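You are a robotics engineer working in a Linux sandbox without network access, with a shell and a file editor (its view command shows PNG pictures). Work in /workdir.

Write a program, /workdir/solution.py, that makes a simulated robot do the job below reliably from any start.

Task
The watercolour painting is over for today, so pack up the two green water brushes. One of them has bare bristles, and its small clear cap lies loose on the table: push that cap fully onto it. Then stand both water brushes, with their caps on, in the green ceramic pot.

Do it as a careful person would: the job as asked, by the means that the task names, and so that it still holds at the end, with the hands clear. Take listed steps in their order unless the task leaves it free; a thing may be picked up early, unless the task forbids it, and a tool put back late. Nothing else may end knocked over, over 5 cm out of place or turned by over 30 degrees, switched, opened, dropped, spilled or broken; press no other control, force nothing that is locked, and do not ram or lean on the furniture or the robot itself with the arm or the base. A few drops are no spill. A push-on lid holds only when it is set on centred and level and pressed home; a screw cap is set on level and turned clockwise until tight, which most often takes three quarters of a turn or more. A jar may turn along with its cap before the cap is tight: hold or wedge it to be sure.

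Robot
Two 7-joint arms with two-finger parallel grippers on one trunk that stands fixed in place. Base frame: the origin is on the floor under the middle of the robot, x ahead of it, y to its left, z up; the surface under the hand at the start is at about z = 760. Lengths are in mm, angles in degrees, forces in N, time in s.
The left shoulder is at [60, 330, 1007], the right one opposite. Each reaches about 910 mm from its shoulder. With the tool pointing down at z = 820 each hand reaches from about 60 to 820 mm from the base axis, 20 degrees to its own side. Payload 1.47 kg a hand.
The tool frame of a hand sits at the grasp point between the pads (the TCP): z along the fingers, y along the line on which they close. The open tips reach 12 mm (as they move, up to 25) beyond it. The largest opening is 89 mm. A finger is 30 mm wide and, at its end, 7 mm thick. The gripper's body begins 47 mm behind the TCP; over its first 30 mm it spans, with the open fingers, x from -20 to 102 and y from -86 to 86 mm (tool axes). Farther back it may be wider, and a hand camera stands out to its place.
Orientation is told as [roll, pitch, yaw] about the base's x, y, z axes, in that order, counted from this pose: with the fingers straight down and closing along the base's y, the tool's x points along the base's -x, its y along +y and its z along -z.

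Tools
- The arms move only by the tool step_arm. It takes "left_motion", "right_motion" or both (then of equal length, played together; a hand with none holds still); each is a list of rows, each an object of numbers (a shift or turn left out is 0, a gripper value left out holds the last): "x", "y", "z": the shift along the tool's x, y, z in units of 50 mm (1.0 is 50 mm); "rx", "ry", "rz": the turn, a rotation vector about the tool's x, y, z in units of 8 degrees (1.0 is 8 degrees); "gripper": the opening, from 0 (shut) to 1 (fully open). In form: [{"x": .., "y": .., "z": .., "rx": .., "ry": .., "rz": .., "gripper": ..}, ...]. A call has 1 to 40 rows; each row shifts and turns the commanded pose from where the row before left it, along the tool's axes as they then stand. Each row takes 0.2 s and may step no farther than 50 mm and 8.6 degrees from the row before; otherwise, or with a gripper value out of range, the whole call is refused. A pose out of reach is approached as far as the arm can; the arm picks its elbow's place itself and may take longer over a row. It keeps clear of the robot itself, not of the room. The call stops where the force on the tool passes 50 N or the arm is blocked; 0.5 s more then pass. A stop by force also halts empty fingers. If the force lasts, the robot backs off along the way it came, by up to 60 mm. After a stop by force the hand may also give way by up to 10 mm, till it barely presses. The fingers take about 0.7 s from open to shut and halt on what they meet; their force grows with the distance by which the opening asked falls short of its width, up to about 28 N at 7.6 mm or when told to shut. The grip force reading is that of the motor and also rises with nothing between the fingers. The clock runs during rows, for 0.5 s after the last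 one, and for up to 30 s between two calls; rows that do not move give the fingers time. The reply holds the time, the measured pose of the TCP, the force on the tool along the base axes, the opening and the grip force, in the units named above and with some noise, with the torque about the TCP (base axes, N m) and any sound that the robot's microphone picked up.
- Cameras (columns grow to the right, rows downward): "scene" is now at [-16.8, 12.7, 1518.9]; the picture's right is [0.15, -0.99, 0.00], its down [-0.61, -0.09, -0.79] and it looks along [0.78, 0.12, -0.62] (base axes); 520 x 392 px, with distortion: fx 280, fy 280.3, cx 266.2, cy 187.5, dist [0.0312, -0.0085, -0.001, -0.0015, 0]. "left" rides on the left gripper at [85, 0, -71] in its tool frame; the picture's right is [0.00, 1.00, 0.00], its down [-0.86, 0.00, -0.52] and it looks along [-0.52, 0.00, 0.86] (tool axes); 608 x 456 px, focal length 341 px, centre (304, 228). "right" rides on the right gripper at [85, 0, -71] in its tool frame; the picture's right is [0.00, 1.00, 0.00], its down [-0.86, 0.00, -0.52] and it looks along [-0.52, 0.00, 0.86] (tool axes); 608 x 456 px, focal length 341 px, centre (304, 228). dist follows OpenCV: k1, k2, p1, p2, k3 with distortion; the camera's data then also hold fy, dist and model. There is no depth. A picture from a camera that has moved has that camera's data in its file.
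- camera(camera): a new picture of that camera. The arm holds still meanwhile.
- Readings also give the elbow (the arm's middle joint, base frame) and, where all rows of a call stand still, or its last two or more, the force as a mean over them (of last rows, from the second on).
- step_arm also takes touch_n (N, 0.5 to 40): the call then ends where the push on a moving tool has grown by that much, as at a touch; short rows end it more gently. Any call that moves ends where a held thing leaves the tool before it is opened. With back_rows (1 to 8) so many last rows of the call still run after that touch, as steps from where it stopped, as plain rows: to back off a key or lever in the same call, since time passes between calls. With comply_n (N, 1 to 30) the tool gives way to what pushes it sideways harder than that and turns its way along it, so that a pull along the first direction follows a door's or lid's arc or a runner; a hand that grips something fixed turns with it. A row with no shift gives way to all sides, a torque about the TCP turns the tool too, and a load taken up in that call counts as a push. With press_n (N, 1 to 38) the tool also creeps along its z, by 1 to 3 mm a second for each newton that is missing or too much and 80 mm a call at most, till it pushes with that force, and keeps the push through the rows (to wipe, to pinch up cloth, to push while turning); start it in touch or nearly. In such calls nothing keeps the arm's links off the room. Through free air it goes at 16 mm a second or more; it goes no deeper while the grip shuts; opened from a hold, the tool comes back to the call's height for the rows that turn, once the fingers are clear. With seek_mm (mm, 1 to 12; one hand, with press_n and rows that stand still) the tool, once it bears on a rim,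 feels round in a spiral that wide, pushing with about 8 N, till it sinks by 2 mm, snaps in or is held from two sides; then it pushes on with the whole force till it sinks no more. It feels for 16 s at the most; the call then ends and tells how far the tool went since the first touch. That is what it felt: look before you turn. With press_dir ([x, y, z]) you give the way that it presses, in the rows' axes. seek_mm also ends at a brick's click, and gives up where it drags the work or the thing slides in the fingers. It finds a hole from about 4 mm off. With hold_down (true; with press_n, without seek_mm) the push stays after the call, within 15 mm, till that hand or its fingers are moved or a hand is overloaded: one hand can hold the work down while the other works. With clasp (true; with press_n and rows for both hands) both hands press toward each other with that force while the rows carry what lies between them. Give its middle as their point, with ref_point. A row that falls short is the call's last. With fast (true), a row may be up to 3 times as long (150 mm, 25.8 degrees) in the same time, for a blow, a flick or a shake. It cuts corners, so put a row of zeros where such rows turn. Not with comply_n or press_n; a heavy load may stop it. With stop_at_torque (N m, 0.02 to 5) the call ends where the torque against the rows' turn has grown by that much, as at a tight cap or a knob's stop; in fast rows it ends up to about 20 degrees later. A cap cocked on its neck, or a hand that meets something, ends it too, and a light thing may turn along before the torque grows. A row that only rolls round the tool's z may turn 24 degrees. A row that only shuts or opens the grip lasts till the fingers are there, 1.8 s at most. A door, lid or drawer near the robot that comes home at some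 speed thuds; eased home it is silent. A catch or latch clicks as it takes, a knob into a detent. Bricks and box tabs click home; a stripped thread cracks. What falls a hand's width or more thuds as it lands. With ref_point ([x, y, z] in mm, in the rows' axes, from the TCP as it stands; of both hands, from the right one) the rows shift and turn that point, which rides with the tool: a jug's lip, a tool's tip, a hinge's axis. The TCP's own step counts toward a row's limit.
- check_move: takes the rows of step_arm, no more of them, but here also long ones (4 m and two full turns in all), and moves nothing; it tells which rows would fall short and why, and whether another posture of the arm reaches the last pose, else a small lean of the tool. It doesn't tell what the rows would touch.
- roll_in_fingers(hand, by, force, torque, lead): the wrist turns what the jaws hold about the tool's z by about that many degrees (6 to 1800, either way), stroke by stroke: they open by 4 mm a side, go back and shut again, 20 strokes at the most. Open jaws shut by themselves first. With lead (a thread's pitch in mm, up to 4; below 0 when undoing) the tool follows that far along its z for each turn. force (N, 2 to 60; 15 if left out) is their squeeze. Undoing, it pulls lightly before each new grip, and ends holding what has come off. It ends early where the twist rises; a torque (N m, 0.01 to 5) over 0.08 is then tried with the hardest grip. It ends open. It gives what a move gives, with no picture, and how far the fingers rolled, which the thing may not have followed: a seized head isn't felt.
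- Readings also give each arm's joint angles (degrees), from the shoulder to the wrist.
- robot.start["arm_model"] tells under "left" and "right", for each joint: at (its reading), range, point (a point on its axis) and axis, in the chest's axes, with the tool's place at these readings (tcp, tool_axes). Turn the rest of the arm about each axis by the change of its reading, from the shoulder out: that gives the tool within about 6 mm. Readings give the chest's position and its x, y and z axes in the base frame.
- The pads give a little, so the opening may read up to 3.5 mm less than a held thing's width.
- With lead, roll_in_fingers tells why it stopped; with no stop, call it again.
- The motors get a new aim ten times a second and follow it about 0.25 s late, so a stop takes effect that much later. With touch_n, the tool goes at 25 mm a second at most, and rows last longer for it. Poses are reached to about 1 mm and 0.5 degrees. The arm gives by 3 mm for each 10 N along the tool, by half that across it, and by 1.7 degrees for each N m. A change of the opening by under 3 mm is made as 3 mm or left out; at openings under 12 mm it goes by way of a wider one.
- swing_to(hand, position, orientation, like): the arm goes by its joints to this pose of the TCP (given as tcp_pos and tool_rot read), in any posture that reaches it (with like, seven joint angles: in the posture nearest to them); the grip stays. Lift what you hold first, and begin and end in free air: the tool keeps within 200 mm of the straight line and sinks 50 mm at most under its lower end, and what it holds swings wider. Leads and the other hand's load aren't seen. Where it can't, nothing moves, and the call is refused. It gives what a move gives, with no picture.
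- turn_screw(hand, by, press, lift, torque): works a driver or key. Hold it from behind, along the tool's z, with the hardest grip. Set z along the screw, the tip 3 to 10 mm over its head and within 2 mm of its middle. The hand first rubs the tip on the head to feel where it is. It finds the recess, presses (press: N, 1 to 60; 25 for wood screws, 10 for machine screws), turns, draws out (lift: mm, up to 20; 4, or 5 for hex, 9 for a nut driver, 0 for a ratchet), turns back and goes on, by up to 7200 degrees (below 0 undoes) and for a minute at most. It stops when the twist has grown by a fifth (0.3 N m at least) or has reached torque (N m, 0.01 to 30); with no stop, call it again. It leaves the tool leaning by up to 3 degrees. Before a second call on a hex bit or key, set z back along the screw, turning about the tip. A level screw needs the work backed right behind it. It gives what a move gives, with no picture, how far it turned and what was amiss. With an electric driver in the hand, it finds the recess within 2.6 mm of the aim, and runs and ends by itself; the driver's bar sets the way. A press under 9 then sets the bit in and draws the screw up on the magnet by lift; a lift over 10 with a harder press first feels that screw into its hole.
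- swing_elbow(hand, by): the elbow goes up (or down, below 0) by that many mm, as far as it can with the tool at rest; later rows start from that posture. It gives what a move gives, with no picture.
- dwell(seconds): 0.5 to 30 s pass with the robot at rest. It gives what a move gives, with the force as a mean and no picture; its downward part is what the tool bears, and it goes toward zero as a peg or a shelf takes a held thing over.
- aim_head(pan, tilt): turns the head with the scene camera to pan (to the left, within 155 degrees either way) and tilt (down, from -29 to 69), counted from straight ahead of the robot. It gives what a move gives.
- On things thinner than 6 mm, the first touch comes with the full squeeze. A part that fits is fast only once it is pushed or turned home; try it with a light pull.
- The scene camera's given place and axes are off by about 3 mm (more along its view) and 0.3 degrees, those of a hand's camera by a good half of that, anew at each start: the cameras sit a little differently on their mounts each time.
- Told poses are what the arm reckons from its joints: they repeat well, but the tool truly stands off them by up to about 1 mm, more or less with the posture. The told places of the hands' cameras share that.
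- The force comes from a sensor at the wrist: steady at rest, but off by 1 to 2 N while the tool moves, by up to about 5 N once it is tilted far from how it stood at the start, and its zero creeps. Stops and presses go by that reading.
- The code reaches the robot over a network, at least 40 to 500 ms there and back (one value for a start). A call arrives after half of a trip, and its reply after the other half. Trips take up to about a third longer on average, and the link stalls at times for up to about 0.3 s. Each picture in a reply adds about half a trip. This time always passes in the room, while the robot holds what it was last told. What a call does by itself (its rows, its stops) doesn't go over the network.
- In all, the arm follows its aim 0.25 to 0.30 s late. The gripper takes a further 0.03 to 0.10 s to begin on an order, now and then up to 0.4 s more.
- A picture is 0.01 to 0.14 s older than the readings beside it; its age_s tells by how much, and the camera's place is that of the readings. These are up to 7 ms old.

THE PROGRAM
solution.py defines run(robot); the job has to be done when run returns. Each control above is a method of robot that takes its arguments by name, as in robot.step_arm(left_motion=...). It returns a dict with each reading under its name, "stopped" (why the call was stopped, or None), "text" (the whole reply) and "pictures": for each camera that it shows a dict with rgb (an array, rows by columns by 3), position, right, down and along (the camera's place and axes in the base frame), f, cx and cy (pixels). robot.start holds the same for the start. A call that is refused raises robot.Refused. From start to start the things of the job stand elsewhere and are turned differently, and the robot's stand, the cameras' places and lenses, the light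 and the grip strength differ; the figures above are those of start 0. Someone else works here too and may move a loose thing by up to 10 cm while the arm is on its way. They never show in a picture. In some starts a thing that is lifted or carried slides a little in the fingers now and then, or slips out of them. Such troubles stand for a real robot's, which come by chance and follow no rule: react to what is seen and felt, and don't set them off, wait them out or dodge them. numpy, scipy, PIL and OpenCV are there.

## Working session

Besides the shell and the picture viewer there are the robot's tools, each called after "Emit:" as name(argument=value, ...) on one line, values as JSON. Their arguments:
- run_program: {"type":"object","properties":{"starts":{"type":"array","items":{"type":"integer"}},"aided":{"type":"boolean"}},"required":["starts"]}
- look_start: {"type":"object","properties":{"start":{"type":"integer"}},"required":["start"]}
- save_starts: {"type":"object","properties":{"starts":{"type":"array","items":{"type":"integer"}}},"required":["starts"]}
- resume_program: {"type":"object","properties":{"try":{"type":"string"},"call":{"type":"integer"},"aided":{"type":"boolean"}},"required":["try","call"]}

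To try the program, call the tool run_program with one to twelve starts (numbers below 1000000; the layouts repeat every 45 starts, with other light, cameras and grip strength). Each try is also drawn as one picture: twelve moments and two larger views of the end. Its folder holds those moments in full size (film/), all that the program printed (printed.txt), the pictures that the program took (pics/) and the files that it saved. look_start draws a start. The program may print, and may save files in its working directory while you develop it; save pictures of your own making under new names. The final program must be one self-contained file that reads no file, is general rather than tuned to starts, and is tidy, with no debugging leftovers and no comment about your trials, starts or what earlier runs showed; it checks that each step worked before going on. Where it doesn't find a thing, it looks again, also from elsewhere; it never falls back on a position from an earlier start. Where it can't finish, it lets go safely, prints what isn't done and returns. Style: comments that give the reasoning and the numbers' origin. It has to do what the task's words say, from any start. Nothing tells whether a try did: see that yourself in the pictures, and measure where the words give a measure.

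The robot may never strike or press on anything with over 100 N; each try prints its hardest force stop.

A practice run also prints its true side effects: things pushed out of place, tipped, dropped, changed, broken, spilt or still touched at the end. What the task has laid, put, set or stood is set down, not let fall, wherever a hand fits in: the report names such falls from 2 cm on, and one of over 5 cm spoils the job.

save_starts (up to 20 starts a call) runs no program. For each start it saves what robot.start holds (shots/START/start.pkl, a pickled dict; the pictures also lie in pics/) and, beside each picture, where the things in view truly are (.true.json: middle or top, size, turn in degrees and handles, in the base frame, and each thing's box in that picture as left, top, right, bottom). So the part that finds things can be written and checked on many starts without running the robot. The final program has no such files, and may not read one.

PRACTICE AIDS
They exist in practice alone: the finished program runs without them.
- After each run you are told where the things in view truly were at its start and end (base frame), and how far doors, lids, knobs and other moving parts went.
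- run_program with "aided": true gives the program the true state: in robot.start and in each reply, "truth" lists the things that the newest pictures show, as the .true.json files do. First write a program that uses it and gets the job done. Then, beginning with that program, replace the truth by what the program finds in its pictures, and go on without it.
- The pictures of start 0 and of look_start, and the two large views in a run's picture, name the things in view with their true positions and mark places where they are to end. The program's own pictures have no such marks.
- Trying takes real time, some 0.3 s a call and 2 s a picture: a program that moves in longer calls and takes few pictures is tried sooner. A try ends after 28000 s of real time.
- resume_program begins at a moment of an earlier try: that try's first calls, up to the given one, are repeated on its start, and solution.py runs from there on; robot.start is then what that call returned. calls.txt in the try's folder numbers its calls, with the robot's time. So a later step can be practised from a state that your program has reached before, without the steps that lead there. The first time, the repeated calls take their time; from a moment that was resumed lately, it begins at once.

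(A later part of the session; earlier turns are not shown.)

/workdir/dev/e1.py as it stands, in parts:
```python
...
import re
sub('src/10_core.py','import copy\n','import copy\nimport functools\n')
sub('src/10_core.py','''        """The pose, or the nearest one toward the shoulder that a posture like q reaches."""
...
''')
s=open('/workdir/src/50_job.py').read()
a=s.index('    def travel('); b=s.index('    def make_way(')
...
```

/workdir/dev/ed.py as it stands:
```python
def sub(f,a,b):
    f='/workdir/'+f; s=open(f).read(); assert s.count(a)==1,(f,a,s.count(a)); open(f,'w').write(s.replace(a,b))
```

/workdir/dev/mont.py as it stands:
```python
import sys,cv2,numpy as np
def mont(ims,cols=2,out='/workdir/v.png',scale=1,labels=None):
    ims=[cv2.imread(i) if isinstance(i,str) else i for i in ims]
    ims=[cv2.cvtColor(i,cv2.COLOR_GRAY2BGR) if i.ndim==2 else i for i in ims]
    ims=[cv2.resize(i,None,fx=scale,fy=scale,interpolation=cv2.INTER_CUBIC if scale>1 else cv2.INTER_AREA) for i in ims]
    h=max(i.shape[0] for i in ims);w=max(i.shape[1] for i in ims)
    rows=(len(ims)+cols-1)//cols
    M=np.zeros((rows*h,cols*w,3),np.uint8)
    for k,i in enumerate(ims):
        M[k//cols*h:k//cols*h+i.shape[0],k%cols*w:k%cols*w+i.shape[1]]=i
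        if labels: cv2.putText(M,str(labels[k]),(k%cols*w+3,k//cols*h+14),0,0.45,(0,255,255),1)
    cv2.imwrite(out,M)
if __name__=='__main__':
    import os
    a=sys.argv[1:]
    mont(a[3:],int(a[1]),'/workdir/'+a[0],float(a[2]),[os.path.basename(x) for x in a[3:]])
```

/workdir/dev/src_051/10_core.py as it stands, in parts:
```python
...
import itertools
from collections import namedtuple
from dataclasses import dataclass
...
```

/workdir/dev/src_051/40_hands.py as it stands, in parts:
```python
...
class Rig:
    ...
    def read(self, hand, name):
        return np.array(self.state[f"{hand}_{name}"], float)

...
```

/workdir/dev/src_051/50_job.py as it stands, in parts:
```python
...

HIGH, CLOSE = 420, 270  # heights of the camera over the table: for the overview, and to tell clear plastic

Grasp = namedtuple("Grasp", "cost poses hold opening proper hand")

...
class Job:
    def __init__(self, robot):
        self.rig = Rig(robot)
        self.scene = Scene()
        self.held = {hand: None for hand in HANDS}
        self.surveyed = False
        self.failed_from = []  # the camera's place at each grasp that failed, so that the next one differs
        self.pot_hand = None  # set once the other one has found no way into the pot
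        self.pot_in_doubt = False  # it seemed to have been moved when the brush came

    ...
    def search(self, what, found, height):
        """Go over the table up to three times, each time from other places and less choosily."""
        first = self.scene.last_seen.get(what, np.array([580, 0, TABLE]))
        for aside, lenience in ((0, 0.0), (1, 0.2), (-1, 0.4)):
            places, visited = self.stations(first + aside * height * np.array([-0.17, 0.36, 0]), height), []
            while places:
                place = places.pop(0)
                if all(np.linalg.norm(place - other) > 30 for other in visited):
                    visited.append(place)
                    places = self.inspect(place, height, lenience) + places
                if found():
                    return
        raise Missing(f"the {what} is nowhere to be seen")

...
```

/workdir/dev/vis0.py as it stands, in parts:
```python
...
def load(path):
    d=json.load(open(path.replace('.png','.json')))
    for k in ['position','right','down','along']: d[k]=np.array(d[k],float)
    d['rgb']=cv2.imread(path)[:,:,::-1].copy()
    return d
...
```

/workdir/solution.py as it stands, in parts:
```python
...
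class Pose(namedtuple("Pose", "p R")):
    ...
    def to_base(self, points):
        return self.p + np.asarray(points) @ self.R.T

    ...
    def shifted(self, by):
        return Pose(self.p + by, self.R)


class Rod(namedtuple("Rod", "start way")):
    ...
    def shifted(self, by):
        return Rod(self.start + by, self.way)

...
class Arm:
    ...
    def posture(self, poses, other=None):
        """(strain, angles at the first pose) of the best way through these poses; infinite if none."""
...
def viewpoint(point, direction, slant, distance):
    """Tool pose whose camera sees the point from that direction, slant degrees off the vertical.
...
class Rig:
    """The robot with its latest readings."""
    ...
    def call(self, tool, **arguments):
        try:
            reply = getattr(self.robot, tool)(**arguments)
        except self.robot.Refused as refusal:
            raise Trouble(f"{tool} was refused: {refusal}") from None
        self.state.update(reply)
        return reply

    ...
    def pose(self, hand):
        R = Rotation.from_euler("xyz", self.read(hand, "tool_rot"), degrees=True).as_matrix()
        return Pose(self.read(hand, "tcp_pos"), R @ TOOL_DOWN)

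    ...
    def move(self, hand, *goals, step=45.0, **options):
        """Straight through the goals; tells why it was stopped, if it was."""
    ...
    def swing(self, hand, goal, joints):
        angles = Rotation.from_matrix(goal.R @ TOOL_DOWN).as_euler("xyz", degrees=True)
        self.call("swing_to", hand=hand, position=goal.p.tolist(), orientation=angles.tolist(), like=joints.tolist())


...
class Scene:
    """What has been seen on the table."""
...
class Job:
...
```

View /workdir/v.png

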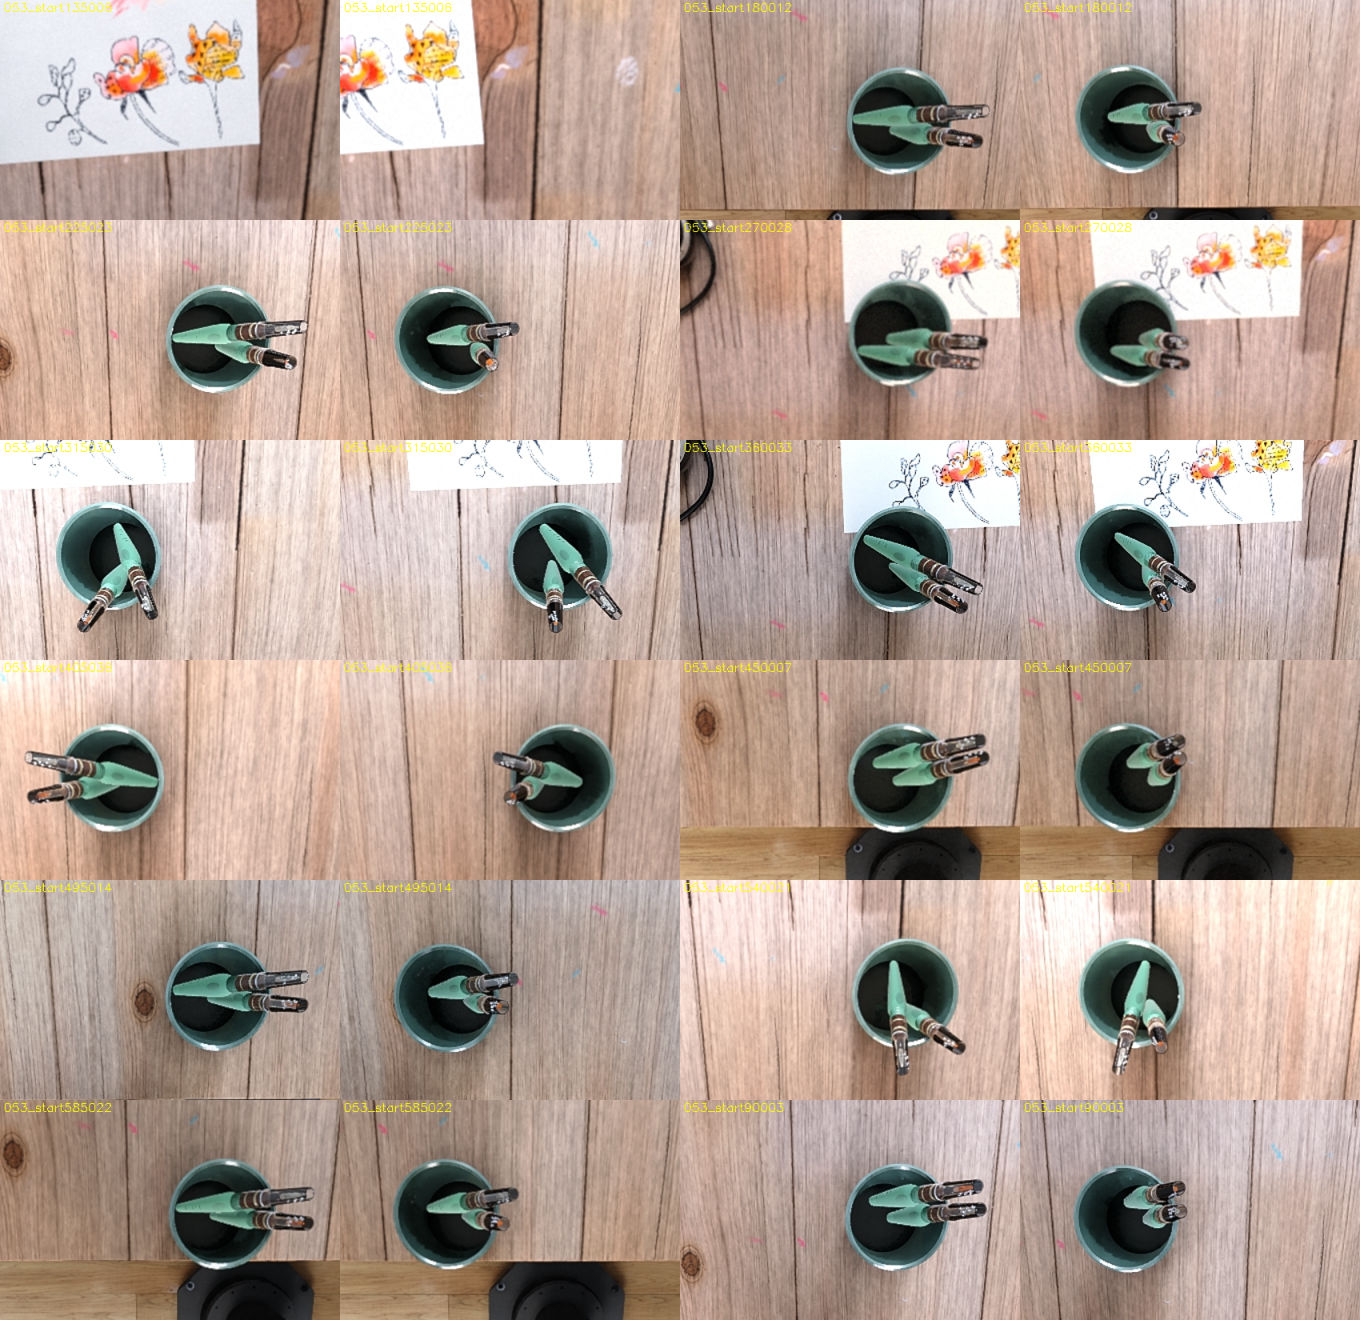

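```bash
cd /workdir && P=runs/053_start135006/pics && python3 dev/mont.py v.png 3 0.9 $P/064_left.png $P/072_left.png $P/089_left.png $P/092_left.png $P/096_left.png $P/099_left.png $P/103_left.png $P/106_left.png $P/110_left.png; sed -n 55,80p runs/053_start135006/calls.txt | tr '\n' ';'; for f in 072_left 089_left 092_left 096_left 099_left 103_left 106_left 110_left; do python3 -c "
import json;d=json.load(open('$P/$f.json'));print('$f',d.get('position'))"; done
```

```text
55 66.5 s camera;56 68.0 s step_arm;57 69.0 s step_arm;58 71.2 s step_arm;59 72.2 s step_arm;60 73.1 s step_arm;61 74.1 s step_arm;62 74.1 s camera;63 75.8 s check_move;64 79.4 s step_arm;65 79.5 s check_move;66 81.4 s step_arm;67 82.1 s step_arm;68 83.2 s check_move;69 86.8 s step_arm;70 88.0 s step_arm;71 88.1 s check_move;72 91.9 s step_arm;73 93.2 s step_arm;74 93.3 s check_move;75 94.9 s step_arm;76 94.9 s camera;77 95.0 s check_move;78 96.6 s step_arm;79 96.7 s camera;80 99.6 s check_move;072_left [832.4, 145.1, 914.8]
089_left [685.8, 164.0, 1029.6]
092_left [686.2, 74.5, 1030.1]
096_left [545.6, 74.5, 1029.1]
099_left [545.7, 164.1, 1028.8]
103_left [826.8, 164.8, 1030.8]
106_left [825.5, 74.1, 1029.4]
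110_left [405.2, 74.8, 1028.7]
```

View /workdir/v.png

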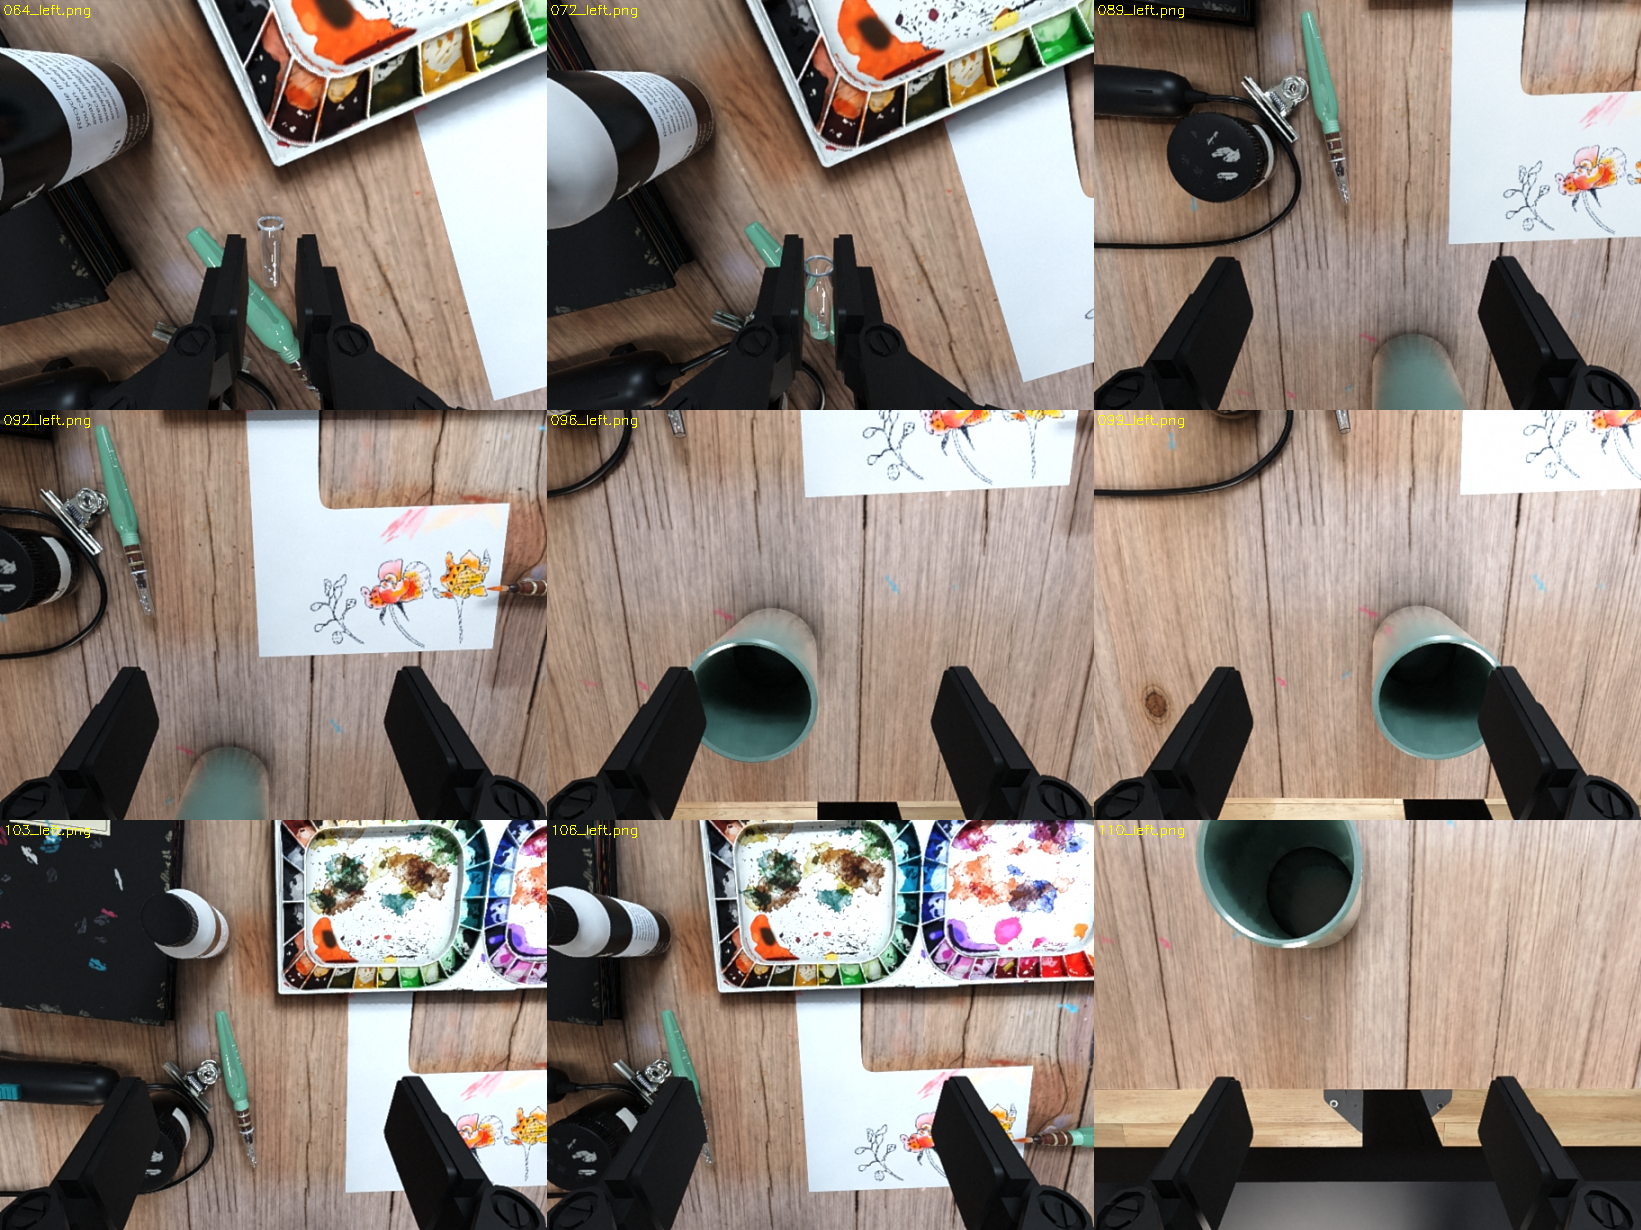

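```bash
cd /workdir && cat > dev/p135006.py <<'E'


def run(robot):
    def tell(tag, r):
        caps = [t for t in (r.get("truth") or []) if "painting water brush cap" in str(t)]
        print(tag, r.get("time"), r.get("left_tcp_pos"), r.get("left_tool_rot"), r.get("left_gripper_width"), r.get("heard"), r.get("stopped"), [{k: v for k, v in c.items()} for c in caps])
    tell("start", robot.start)
    tell("left", robot.camera(camera="left"))
    tell("scene", robot.camera(camera="scene"))
    tell("dwell", robot.dwell(seconds=2))
    tell("left", robot.camera(camera="left"))
    tell("scene", robot.camera(camera="scene"))
E
cat src/*.py dev/p135006.py > solution.py
```

```text
(no output)
```

Emit:
resume_program(try="runs/053_start135006", call=66, aided=true)

```text
start 135006: the program ran to its end; ended at 84 s after 5 calls; force stops 0; side effects: none; picture: runs/054_start135006/film.png
truly, at the start (base frame, mm): painting water brush middle [652.0, -182.0, 768.0], turned -179.0 degrees; spare water brush middle [705.0, 197.0, 768.0], turned -79.0 degrees; brush pot middle [451.0, 119.0, 810.0], turned 34.0 degrees; black gesso jar lid middle [669.0, 270.0, 814.0], turned 5.0 degrees; spare water brush cap middle [646.0, 185.0, 771.0], turned -79.0 degrees; black gesso jar middle [669.0, 270.0, 789.0], turned 5.0 degrees; white art board middle [660.0, -500.0, 761.0], turned -3.0 degrees; upper clip handle middle [712.0, 235.0, 770.0], turned to -0.0 degrees (shut 0.0, open 24.0); wide letter clip middle [715.0, 231.0, 764.0], turned -142.0 degrees; black ink pad lid middle [660.0, -720.0, 774.0], turned -94.0 degrees; heat tool switch middle [719.0, 375.0, 804.0], slid to 0.0 (shut 0.0, open 8.0); black ink pad middle [660.0, -720.0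, 767.0], turned -94.0 degrees
truly, at the end (base frame, mm): painting water brush middle [652.0, -182.0, 768.0], turned -179.0 degrees; spare water brush middle [705.0, 197.0, 768.0], turned -79.0 degrees; spare water brush cap middle [646.0, 185.0, 771.0], turned -79.0 degrees; upper clip handle middle [712.0, 235.0, 770.0], turned to -0.0 degrees (shut 0.0, open 24.0); wide letter clip middle [715.0, 231.0, 764.0], turned -142.0 degrees; stamped watercolour card middle [667.0, -9.0, 760.0], its own corners [[584.0, 87.0, 760.0], [593.0, -131.0, 760.0], [722.0, -125.0, 760.0], [794.0, 96.0, 760.0]], 100% lying open; black gesso jar lid middle [669.0, 270.0, 814.0], turned 5.0 degrees; black gesso jar middle [669.0, 270.0, 789.0], turned 5.0 degrees; matte medium bottle middle [844.0, 218.0, 814.0], turned -38.0 degrees; watercolour palette middle [872.0, -6.0, 768.0], turned -88.0 degrees; brush pot middle [451.0, 119.0, 810.0], turned 34.0 degrees; journal cover middle [883.0, 315.0, 786.0], turned to -0.0 degrees (shut 0.0, open 189.0); art journal middle [883.0, 317.0, 772.0], turned -97.0 degrees; heat tool middle [722.0, 411.0, 782.0], turned 86.0 degrees; white art board middle [660.0, -500.0, 761.0], turned -3.0 degrees; black ink pad lid middle [660.0, -720.0, 774.0], turned -94.0 degrees
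truly, parts that move: upper clip handle turns from 0 (shut) to 24 (open) degrees: -0 at the start, -0 to -0 on the way, -0 at the end; heat tool switch slides from 0 (shut) to 8 (open) mm: 0 at the start, 0 to 0 on the way, 0 at the end; journal cover turns from 0 (shut) to 189 (open) degrees: -0 at the start, -0 to -0 on the way, -0 at the end
start 81.4 [701.3, 120.7, 828.0] [0.0, 7.6, 179.9] 0.0 thud stopped in row 7 (left hand): the held thing left the tool; the commanded pose is now the measured one []
left None None None None None None [{'name': 'painting water brush cap', 'centre': [1034.0, 100.0, 770.0], 'size': [13.0, 13.0, 38.0], 'yaw': 65.0, 'tilt': 102, 'foot_top_z': [759.0, 780.0]}]
scene None None None None None None []
dwell 84.1 [701.4, 120.8, 828.0] [0.0, 7.6, 179.9] 0.0 None None []
left None None None None None None []
scene None None None None None None []
```

```bash
cd /workdir && cat src/*.py > solution.py && P=runs/054_start135006/pics && ls $P | grep png | tr '\n' ' ' && F=$(ls $P/*left.png | sort | tail -2) && S=$(ls $P/*scene.png | sort | tail -1) && python3 dev/mont.py v.png 3 1.0 $F $S
```

```text
079_left.png 080_scene.png 082_left.png 083_scene.png 
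```

View /workdir/v.png

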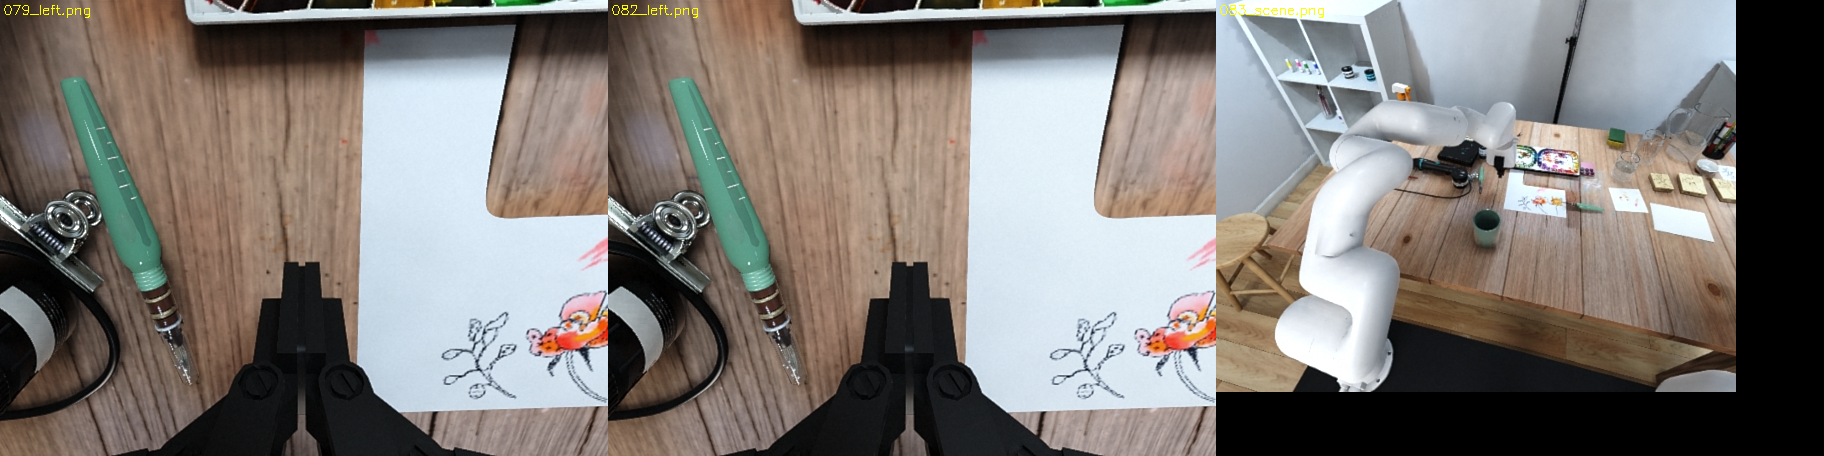

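```bash
cd /workdir && python3 - <<'E'
import glob,re,os
rows=[]
for d in sorted(glob.glob('runs/0[3-5]*')):
    try:
        last=open(d+'/calls.txt').read().strip().splitlines()[-1].split()
        pr=open(d+'/printed.txt').read()
    except Exception as e: continue
    rows.append((float(last[1]),int(last[0]),d,pr.count('Trying again'),len(re.findall(r'did not close on the cap|the cap is not at|a finger met',pr)),'Giving up' in pr or 'Not done' in pr))
rows.sort(reverse=True)
print(len(rows))
for r in rows[:14]: print(r)
print('max troubles in finished:',sorted([(r[3],r[4],r[2]) for r in rows if not r[5]],reverse=True)[:6])
E
rm -rf runs/053_start135006/pics/[1-9][0-9][0-9][0-9]_*; grep -n '"time"' src/*.py
```

```text
112
(8879.8, 7636, 'runs/053_start135006', 23, 22, True)
(2073.6, 912, 'runs/033_start203', 0, 0, True)
(1804.7, 1042, 'runs/046_start1369', 6, 2, False)
(1752.1, 1009, 'runs/048_start1369', 0, 0, False)
(1551.2, 863, 'runs/043_start684', 18, 0, True)
(1520.0, 916, 'runs/047_start1369', 0, 0, False)
(1047.2, 715, 'runs/036_start211', 8, 4, False)
(1005.4, 773, 'runs/037_start455', 17, 15, True)
(804.1, 617, 'runs/034_start310', 5, 2, False)
(706.0, 395, 'runs/053_start360033', 2, 0, False)
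(678.7, 363, 'runs/051_start1818', 2, 0, False)
(631.5, 301, 'runs/053_start540021', 1, 0, False)
(610.4, 406, 'runs/040_start494', 3, 1, False)
(593.4, 320, 'runs/052_start70021', 1, 0, False)
max troubles in finished: [(8, 4, 'runs/036_start211'), (6, 2, 'runs/046_start1369'), (5, 2, 'runs/034_start310'), (4, 0, 'runs/051_start1824'), (4, 0, 'runs/036_start209'), (3, 1, 'runs/040_start494')]
```

```bash
cd /workdir && python3 - <<'E'
import sys; sys.path.insert(0,'dev')
from ed import sub
sub('src/10_core.py','from collections import namedtuple','from collections import Counter, namedtuple')
sub('src/50_job.py','''for the overview, and to tell clear plastic
''','''for the overview, and to tell clear plastic
MOST_LOOKS = 220  # in search of one thing: about four full searches, after which only false finds are left
''')
sub('src/50_job.py','''        self.surveyed = False
        self.failed_from''','''        self.surveyed = False
        self.looks = Counter()  # spent so far in search of each thing
        self.failed_from''')
sub('src/50_job.py','''            while places:
                place = places.pop(0)
                if all(np.linalg.norm(place - other) > 30 for other in visited):
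                    visited.append(place)
''','''            while places and self.looks[what] < MOST_LOOKS:
                place = places.pop(0)
                if all(np.linalg.norm(place - other) > 30 for other in visited):
                    visited.append(place)
                    self.looks[what] += 1
''')
E
cat src/*.py > solution.py && awk 'length>120' solution.py; python3 -c "import solution" && diff dev/final_051.py solution.py
```

```text
14c14
< from collections import namedtuple
---
> from collections import Counter, namedtuple
1070a1071
> MOST_LOOKS = 220  # in search of one thing: about four full searches, after which only false finds are left
1116a1118
>         self.looks = Counter()  # spent so far in search of each thing
1278c1280
<             while places:
---
>             while places and self.looks[what] < MOST_LOOKS:
1281a1284
>                     self.looks[what] += 1
```

Emit:
run_program(starts=[135006], aided=true)

```text
start 135006: the program ran to its end; ended at 340 s after 240 calls; force stops 0; side effects: none; picture: runs/055_start135006/film.png
truly, at the start (base frame, mm): painting water brush middle [652.0, -182.0, 768.0], turned -179.0 degrees; spare water brush middle [705.0, 197.0, 768.0], turned -79.0 degrees; brush pot middle [451.0, 119.0, 810.0], turned 34.0 degrees; black gesso jar lid middle [669.0, 270.0, 814.0], turned 5.0 degrees; spare water brush cap middle [646.0, 185.0, 771.0], turned -79.0 degrees; black gesso jar middle [669.0, 270.0, 789.0], turned 5.0 degrees; white art board middle [660.0, -500.0, 761.0], turned -3.0 degrees; upper clip handle middle [712.0, 235.0, 770.0], turned to -0.0 degrees (shut 0.0, open 24.0); wide letter clip middle [715.0, 231.0, 764.0], turned -142.0 degrees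; black ink pad lid middle [660.0, -720.0, 774.0], turned -94.0 degrees; heat tool switch middle [719.0, 375.0, 804.0], slid to 0.0 (shut 0.0, open 8.0); black ink pad middle [660.0, -720.0, 767.0], turned -94.0 degrees
truly, at the end (base frame, mm): painting water brush middle [436.0, 99.0, 840.0], turned -100.0 degrees; spare water brush middle [455.0, 108.0, 831.0], turned -9.0 degrees; flat gesso brush middle [659.0, 534.0, 765.0], turned -2.0 degrees; white art board middle [660.0, -500.0, 761.0], turned -3.0 degrees; heat tool cord middle [695.0, 540.0, 767.0]; black ink pad lid middle [660.0, -720.0, 774.0], turned -94.0 degrees; black ink pad middle [660.0, -720.0, 767.0], turned -94.0 degrees; heat tool middle [722.0, 411.0, 782.0], turned 86.0 degrees; black gesso jar lid middle [669.0, 270.0, 814.0], turned 5.0 degrees; quarter sheet of kitchen paper middle [725.0, -345.0, 760.0], its own corners [[663.0, -298.0, 760.0], [678.0, -407.0, 760.0], [787.0, -392.0, 760.0], [772.0, -283.0, 760.0]], 100% lying open; black gesso jar middle [669.0, 270.0, 789.0], turned 5.0 degrees; peony rubber stamp middle [840.0, -575.0, 771.0], turned -95.0 degrees; sprig rubber stamp middle [830.0, -470.0, 771.0], turned -86.0 degrees
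truly, parts that move: upper clip handle turns from 0 (shut) to 24 (open) degrees: -0 at the start, -0 to -0 on the way, -0 at the end; heat tool switch slides from 0 (shut) to 8 (open) mm: 0 at the start, 0 to 0 on the way, 0 at the end; journal cover turns from 0 (shut) to 189 (open) degrees: -0 at the start, -0 to -0 on the way, -0 at the end
Trying again: the left arm was stopped: stopped in row 7 (left hand): the held thing left the tool; the commanded pose is now the measured one.
```

Emit:
resume_program(try="runs/053_start135006", call=66, aided=true)

```text
start 135006: the program ran to its end; ended at 547 s after 373 calls; force stops 0; side effects: none; picture: runs/056_start135006/film.png
truly, at the start (base frame, mm): painting water brush middle [652.0, -182.0, 768.0], turned -179.0 degrees; spare water brush middle [705.0, 197.0, 768.0], turned -79.0 degrees; brush pot middle [451.0, 119.0, 810.0], turned 34.0 degrees; black gesso jar lid middle [669.0, 270.0, 814.0], turned 5.0 degrees; spare water brush cap middle [646.0, 185.0, 771.0], turned -79.0 degrees; black gesso jar middle [669.0, 270.0, 789.0], turned 5.0 degrees; white art board middle [660.0, -500.0, 761.0], turned -3.0 degrees; upper clip handle middle [712.0, 235.0, 770.0], turned to -0.0 degrees (shut 0.0, open 24.0); wide letter clip middle [715.0, 231.0, 764.0], turned -142.0 degrees; black ink pad lid middle [660.0, -720.0, 774.0], turned -94.0 degrees; heat tool switch middle [719.0, 375.0, 804.0], slid to 0.0 (shut 0.0, open 8.0); black ink pad middle [660.0, -720.0, 767.0], turned -94.0 degrees
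truly, at the end (base frame, mm): painting water brush middle [446.0, 94.0, 840.0], turned -104.0 degrees; spare water brush middle [457.0, 110.0, 831.0], turned -69.0 degrees; flat gesso brush middle [659.0, 534.0, 765.0], turned -2.0 degrees; white art board middle [660.0, -500.0, 761.0], turned -3.0 degrees; heat tool cord middle [695.0, 540.0, 767.0]; black ink pad lid middle [660.0, -720.0, 774.0], turned -94.0 degrees; black ink pad middle [660.0, -720.0, 767.0], turned -94.0 degrees; heat tool middle [722.0, 411.0, 782.0], turned 86.0 degrees; black gesso jar lid middle [669.0, 270.0, 814.0], turned 5.0 degrees; black gesso jar middle [669.0, 270.0, 789.0], turned 5.0 degrees; quarter sheet of kitchen paper middle [725.0, -345.0, 760.0], its own corners [[663.0, -298.0, 760.0], [678.0, -407.0, 760.0], [787.0, -392.0, 760.0], [772.0, -283.0, 760.0]], 100% lying open; peony rubber stamp middle [840.0, -575.0, 771.0], turned -95.0 degrees; sprig rubber stamp middle [830.0, -470.0, 771.0], turned -86.0 degrees
truly, parts that move: upper clip handle turns from 0 (shut) to 24 (open) degrees: -0 at the start, -0 to -0 on the way, -0 at the end; heat tool switch slides from 0 (shut) to 8 (open) mm: 0 at the start, 0 to 0 on the way, 0 at the end; journal cover turns from 0 (shut) to 189 (open) degrees: -0 at the start, -0 to -0 on the way, -0 at the end; plant spray bottle trigger turns from 0 (shut) to 20 (open) degrees: -0 at the start, -0 to -0 on the way, -0 at the end
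Trying again: the left arm was stopped: stopped in row 2 (left hand): the held thing left the tool; the commanded pose is now the measured one.
Trying again: the left arm was stopped: stopped in row 2 (left hand): the held thing left the tool; the commanded pose is now the measured one.
```

```bash
cd /workdir && P=runs/056_start135006/pics && for f in $(ls $P | grep png | sort -n | head -34); do python3 -c "
import json;d=json.load(open('$P/${f%.png}.json'));print('${f%.png}',[round(x) for x in d.get('position')],end='; ')"; done; echo; head -3 runs/056_start135006/calls.txt; sed -n 64,69p runs/056_start135006/calls.txt; sed -n 64,69p runs/054_start135006/calls.txt
```

```text
086_left [370, 275, 1180]; 090_left [369, 184, 1179]; 093_left [580, 185, 1179]; 096_left [579, 274, 1180]; 100_left [790, 274, 1181]; 103_left [790, 184, 1179]; 107_right [372, -274, 1179]; 110_right [371, -185, 1180]; 114_right [580, -185, 1179]; 117_right [580, -274, 1180]; 120_right [791, -275, 1179]; 124_right [790, -185, 1179]; 128_left [703, 151, 1030]; 131_left [705, 240, 1029]; 134_right [654, -226, 1029]; 138_right [654, -135, 1029]; 141_right [581, -45, 1030]; 147_right [580, 45, 1030]; 153_left [635, 64, 1030]; 156_left [636, -26, 1030]; 164_right [440, -46, 1030]; 167_right [441, 46, 1029]; 170_right [720, 45, 1031]; 174_right [720, -44, 1028]; 177_right [580, -246, 1030]; 180_right [580, -337, 1029]; 184_right [624, -370, 1030]; 187_right [625, -460, 1030]; 190_right [702, -465, 1029]; 193_right [703, -375, 1029]; 197_right [616, -544, 1029]; 200_right [617, -633, 1030]; 203_right [694, -629, 1030]; 206_right [693, -538, 1030]; 
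1 0.1 s check_move
2 6.1 s step_arm
3 6.2 s camera
64 79.4 s step_arm
65 79.5 s check_move
66 81.5 s step_arm
67 81.6 s check_move
68 85.2 s step_arm
69 86.5 s step_arm
64 79.4 s step_arm
65 79.5 s check_move
66 81.4 s step_arm
67 81.4 s camera
68 81.5 s camera
69 84.1 s dwell
```

```bash
cd /workdir && P=runs/056_start135006/pics && for f in $(ls $P | grep png | sort -n | sed -n 35,56p); do python3 -c "
import json;d=json.load(open('$P/${f%.png}.json'));print('${f%.png}',[round(x) for x in d.get('position')],end='; ')"; done
```

```text
210_right [660, -463, 1030]; 213_right [658, -372, 1029]; 216_right [718, -336, 1030]; 219_right [719, -426, 1029]; 223_right [675, -410, 1030]; 226_right [675, -321, 1030]; 229_left [581, 336, 1030]; 232_left [580, 245, 1030]; 236_right [440, -337, 1029]; 239_right [440, -246, 1030]; 242_left [439, 246, 1029]; 245_left [439, 336, 1030]; 250_right [653, -106, 926]; 253_right [652, -104, 884]; 260_right [653, -103, 901]; 265_left [462, 253, 924]; 269_left [462, 253, 884]; 276_left [462, 252, 900]; 285_left [583, -31, 955]; 286_right [451, -72, 958]; 290_left [577, -51, 906]; 303_left [608, -79, 904]; 
```

```bash
cd /workdir && P=runs/056_start135006/pics && Q=runs/053_start135006/pics && python3 - <<'E' > /tmp/near.txt
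import json,glob,numpy as np
out=[]
for f in glob.glob('/workdir/runs/053_start135006/pics/*.json'):
    d=json.load(open(f)); p=d.get('position')
    if p and abs(p[2]-1030)<10 and -20<p[0]-420<90 and abs(p[1]-290)<130: out.append((int(f.split('/')[-1].split('_')[0]),f[:-5]+'.png',[round(x) for x in p]))
for o in sorted(out)[:4]: print(o[1])
import sys; print(sorted((o[0],o[2]) for o in out)[:8],file=sys.stderr)
E
python3 dev/mont.py v.png 4 0.75 $P/086_left.png $P/242_left.png $P/245_left.png $P/265_left.png $(cat /tmp/near.txt)
```

```text
[(113, [405, 164, 1029]), (200, [462, 365, 1024]), (277, [500, 173, 1030]), (280, [501, 261, 1030]), (290, [416, 171, 1023]), (293, [415, 262, 1024]), (491, [405, 164, 1029]), (544, [462, 366, 1024])]
```

View /workdir/v.png

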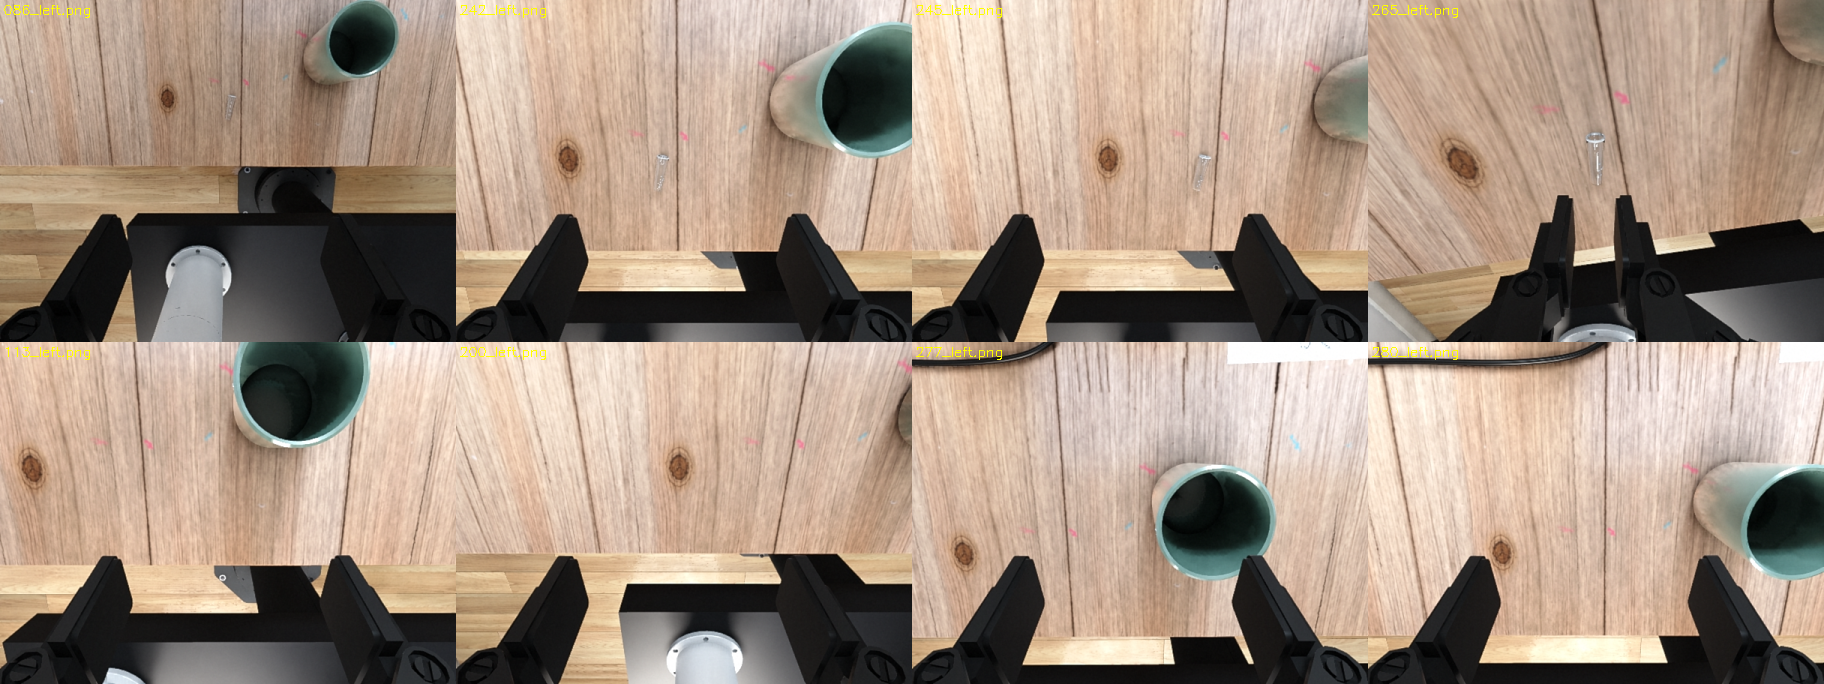

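```bash
cd /workdir && cat > dev/p135006.py <<'E'


def run(robot):
    rig = Rig(robot)
    def tell(tag, r):
        caps = [(t["centre"], t["tilt"]) for t in (r.get("truth") or []) if t["name"] == "painting water brush cap"]
        print(tag, rig.state["time"], rig.state["left_tcp_pos"], rig.state["left_gripper_width"], r.get("heard"), caps)
    tell("start", robot.start)
    tell("left", rig.call("camera", camera="left"))
    tell("dwell", rig.call("dwell", seconds=2))
    job = Job(robot); job.rig = rig
    # the right hand looks at the left gripper from aside
    aim = rig.pose("left").to_base([0, 0, -20])
    post = viewpoint(aim, -90, 60, 330)
    try:
        rig.move("right", rig.pose("right").shifted(40 * Z))
        q = rig.arms["right"].posture([post])[1]
        if q is None:
            post = viewpoint(aim, 90, -45, 330); q = rig.arms["right"].posture([post])[1]
        rig.swing("right", post.shifted(80 * Z), q); rig.move("right", post)
        tell("right", rig.call("camera", camera="right"))
    except Exception as e:
        print("no look", repr(e))
    for w in (30, 89):
        tell(f"open{w}", rig.call("step_arm", left_motion=[{"gripper": w / 89}, {}, {}, {}]))
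        tell("left", rig.call("camera", camera="left"))
        tell("right", rig.call("camera", camera="right"))
E
cat src/*.py dev/p135006.py > solution.py
```

```text
(no output)
```

Emit:
resume_program(try="runs/053_start135006", call=66, aided=true)

```text
start 135006: the program ran to its end; ended at 93 s after 12 calls; force stops 0; side effects: none; picture: runs/057_start135006/film.png
truly, at the start (base frame, mm): painting water brush middle [652.0, -182.0, 768.0], turned -179.0 degrees; spare water brush middle [705.0, 197.0, 768.0], turned -79.0 degrees; brush pot middle [451.0, 119.0, 810.0], turned 34.0 degrees; black gesso jar lid middle [669.0, 270.0, 814.0], turned 5.0 degrees; spare water brush cap middle [646.0, 185.0, 771.0], turned -79.0 degrees; black gesso jar middle [669.0, 270.0, 789.0], turned 5.0 degrees; white art board middle [660.0, -500.0, 761.0], turned -3.0 degrees; upper clip handle middle [712.0, 235.0, 770.0], turned to -0.0 degrees (shut 0.0, open 24.0); wide letter clip middle [715.0, 231.0, 764.0], turned -142.0 degrees; black ink pad lid middle [660.0, -720.0, 774.0], turned -94.0 degrees; heat tool switch middle [719.0, 375.0, 804.0], slid to 0.0 (shut 0.0, open 8.0); black ink pad middle [660.0, -720.0, 767.0], turned -94.0 degrees
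truly, at the end (base frame, mm): painting water brush middle [652.0, -182.0, 768.0], turned -179.0 degrees; brush pot top [451.0, 119.0, 767.0], turned 34.0 degrees; spare water brush middle [705.0, 197.0, 768.0], turned -79.0 degrees; painting water brush cap middle [739.0, 135.0, 765.0], turned -79.0 degrees; spare water brush cap middle [646.0, 185.0, 771.0], turned -79.0 degrees; upper clip handle middle [712.0, 235.0, 770.0], turned to -0.0 degrees (shut 0.0, open 24.0); wide letter clip middle [715.0, 231.0, 764.0], turned -142.0 degrees; stamped watercolour card middle [667.0, -9.0, 760.0], its own corners [[584.0, 87.0, 760.0], [593.0, -131.0, 760.0], [722.0, -125.0, 760.0], [794.0, 96.0, 760.0]], 100% lying open; black gesso jar lid middle [669.0, 270.0, 814.0], turned 5.0 degrees; black gesso jar middle [669.0, 270.0, 789.0], turned 5.0 degrees; matte medium bottle middle [844.0, 218.0, 814.0], turned -38.0 degrees; matte medium cap middle [844.0, 218.0, 863.0], turned -38.0 degrees; watercolour palette middle [872.0, -6.0, 768.0], turned -88.0 degrees; brush pot middle [451.0, 119.0, 810.0], turned 34.0 degrees; journal cover middle [883.0, 315.0, 786.0], turned to -0.0 degrees (shut 0.0, open 189.0); art journal middle [883.0, 317.0, 772.0], turned -97.0 degrees
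truly, parts that move: upper clip handle turns from 0 (shut) to 24 (open) degrees: -0 at the start, -0 to -0 on the way, -0 at the end; heat tool switch slides from 0 (shut) to 8 (open) mm: 0 at the start, 0 to 0 on the way, 0 at the end; journal cover turns from 0 (shut) to 189 (open) degrees: -0 at the start, -0 to -0 on the way, -0 at the end
start 81.5 [701.4, 120.9, 827.9] 12.4 None [([687.0, 121.0, 806.0], 92)]
left 81.5 [701.4, 120.9, 827.9] 12.4 None [([687.0, 121.0, 806.0], 92)]
dwell 84.1 [701.6, 121.0, 827.9] 12.4 None [([687.0, 121.0, 806.0], 92)]
right 89.7 [701.6, 121.0, 827.8] 12.4 None [([687.0, 121.0, 806.0], 92)]
open30 91.4 [701.6, 121.1, 827.9] 29.6 None [([739.0, 135.0, 765.0], 93)]
left 91.4 [701.6, 121.1, 827.9] 29.6 None [([739.0, 135.0, 765.0], 93)]
right 91.4 [701.6, 121.1, 827.9] 29.6 None [([739.0, 135.0, 765.0], 93)]
open89 93.3 [701.6, 121.0, 827.9] 88.8 None [([739.0, 135.0, 765.0], 93)]
left 93.3 [701.6, 121.0, 827.9] 88.8 None [([739.0, 135.0, 765.0], 93)]
right 93.3 [701.6, 121.0, 827.9] 88.8 None [([739.0, 135.0, 765.0], 93)]
```

```bash
cd /workdir && cat > dev/blind.py <<'E'


MOST_LOOKS = 4
Scene.note_cap = lambda *a: []
E
cat src/*.py dev/blind.py > solution.py
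```

```text
(no output)
```

Emit:
run_program(starts=[0], aided=true)

```text
start 0: the program ran to its end; ended at 87 s after 76 calls; force stops 0; side effects: none; picture: runs/058_start0/film.png
truly, at the start (base frame, mm): painting water brush middle [702.0, -232.0, 768.0], turned -179.0 degrees; spare water brush middle [755.0, 147.0, 768.0], turned -79.0 degrees; brush pot middle [544.0, 60.0, 810.0], turned 80.0 degrees; black gesso jar lid middle [719.0, 220.0, 814.0], turned 5.0 degrees; black ink pad lid middle [710.0, -770.0, 774.0], turned -94.0 degrees; black ink pad middle [710.0, -770.0, 767.0], turned -94.0 degrees; spare water brush cap middle [696.0, 135.0, 771.0], turned -79.0 degrees; white art board middle [710.0, -550.0, 761.0], turned -3.0 degrees; black gesso jar middle [719.0, 220.0, 789.0], turned 5.0 degrees; upper clip handle middle [762.0, 185.0, 770.0], turned to -0.0 degrees (shut 0.0, open 24.0); heat tool switch middle [769.0, 325.0, 804.0], slid to 0.0 (shut 0.0, open 8.0); wide letter clip middle [765.0, 181.0, 764.0], turned -142.0 degrees
truly, at the end (base frame, mm): painting water brush middle [702.0, -232.0, 768.0], turned -179.0 degrees; spare water brush middle [755.0, 147.0, 768.0], turned -79.0 degrees; white art board middle [710.0, -550.0, 761.0], turned -3.0 degrees; flat gesso brush middle [709.0, 484.0, 765.0], turned -2.0 degrees; heat tool cord middle [745.0, 490.0, 767.0]; black ink pad lid middle [710.0, -770.0, 774.0], turned -94.0 degrees; black ink pad middle [710.0, -770.0, 767.0], turned -94.0 degrees; quarter sheet of kitchen paper middle [775.0, -395.0, 760.0], its own corners [[713.0, -348.0, 760.0], [728.0, -457.0, 760.0], [837.0, -442.0, 760.0], [822.0, -333.0, 760.0]], 100%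 lying open; heat tool middle [772.0, 361.0, 782.0], turned 86.0 degrees
truly, parts that move: upper clip handle turns from 0 (shut) to 24 (open) degrees: -0 at the start, -0 to -0 on the way, -0 at the end; heat tool switch slides from 0 (shut) to 8 (open) mm: 0 at the start, 0 to 0 on the way, 0 at the end; journal cover turns from 0 (shut) to 189 (open) degrees: -0 at the start, -0 to -0 on the way, -0 at the end
Giving up: the cap is nowhere to be seen.
Not done: the cap is not known to be fully on its brush.
Not done: only 0 of the 2 water brushes are known to stand in the pot.
```

```bash
cd /workdir && cat src/*.py > solution.py && cp solution.py dev/final_059.py && python3 -c "import solution; print(solution.MOST_LOOKS)" && tail -4 solution.py && awk 'length>120' solution.py
```

```text
220
    if len(scene.standing) < 2:
        if scene.cap_state != HOME:
            print("Not done: the cap is not known to be fully on its brush.")
        print(f"Not done: only {len(scene.standing)} of the 2 water brushes are known to stand in the pot.")
```

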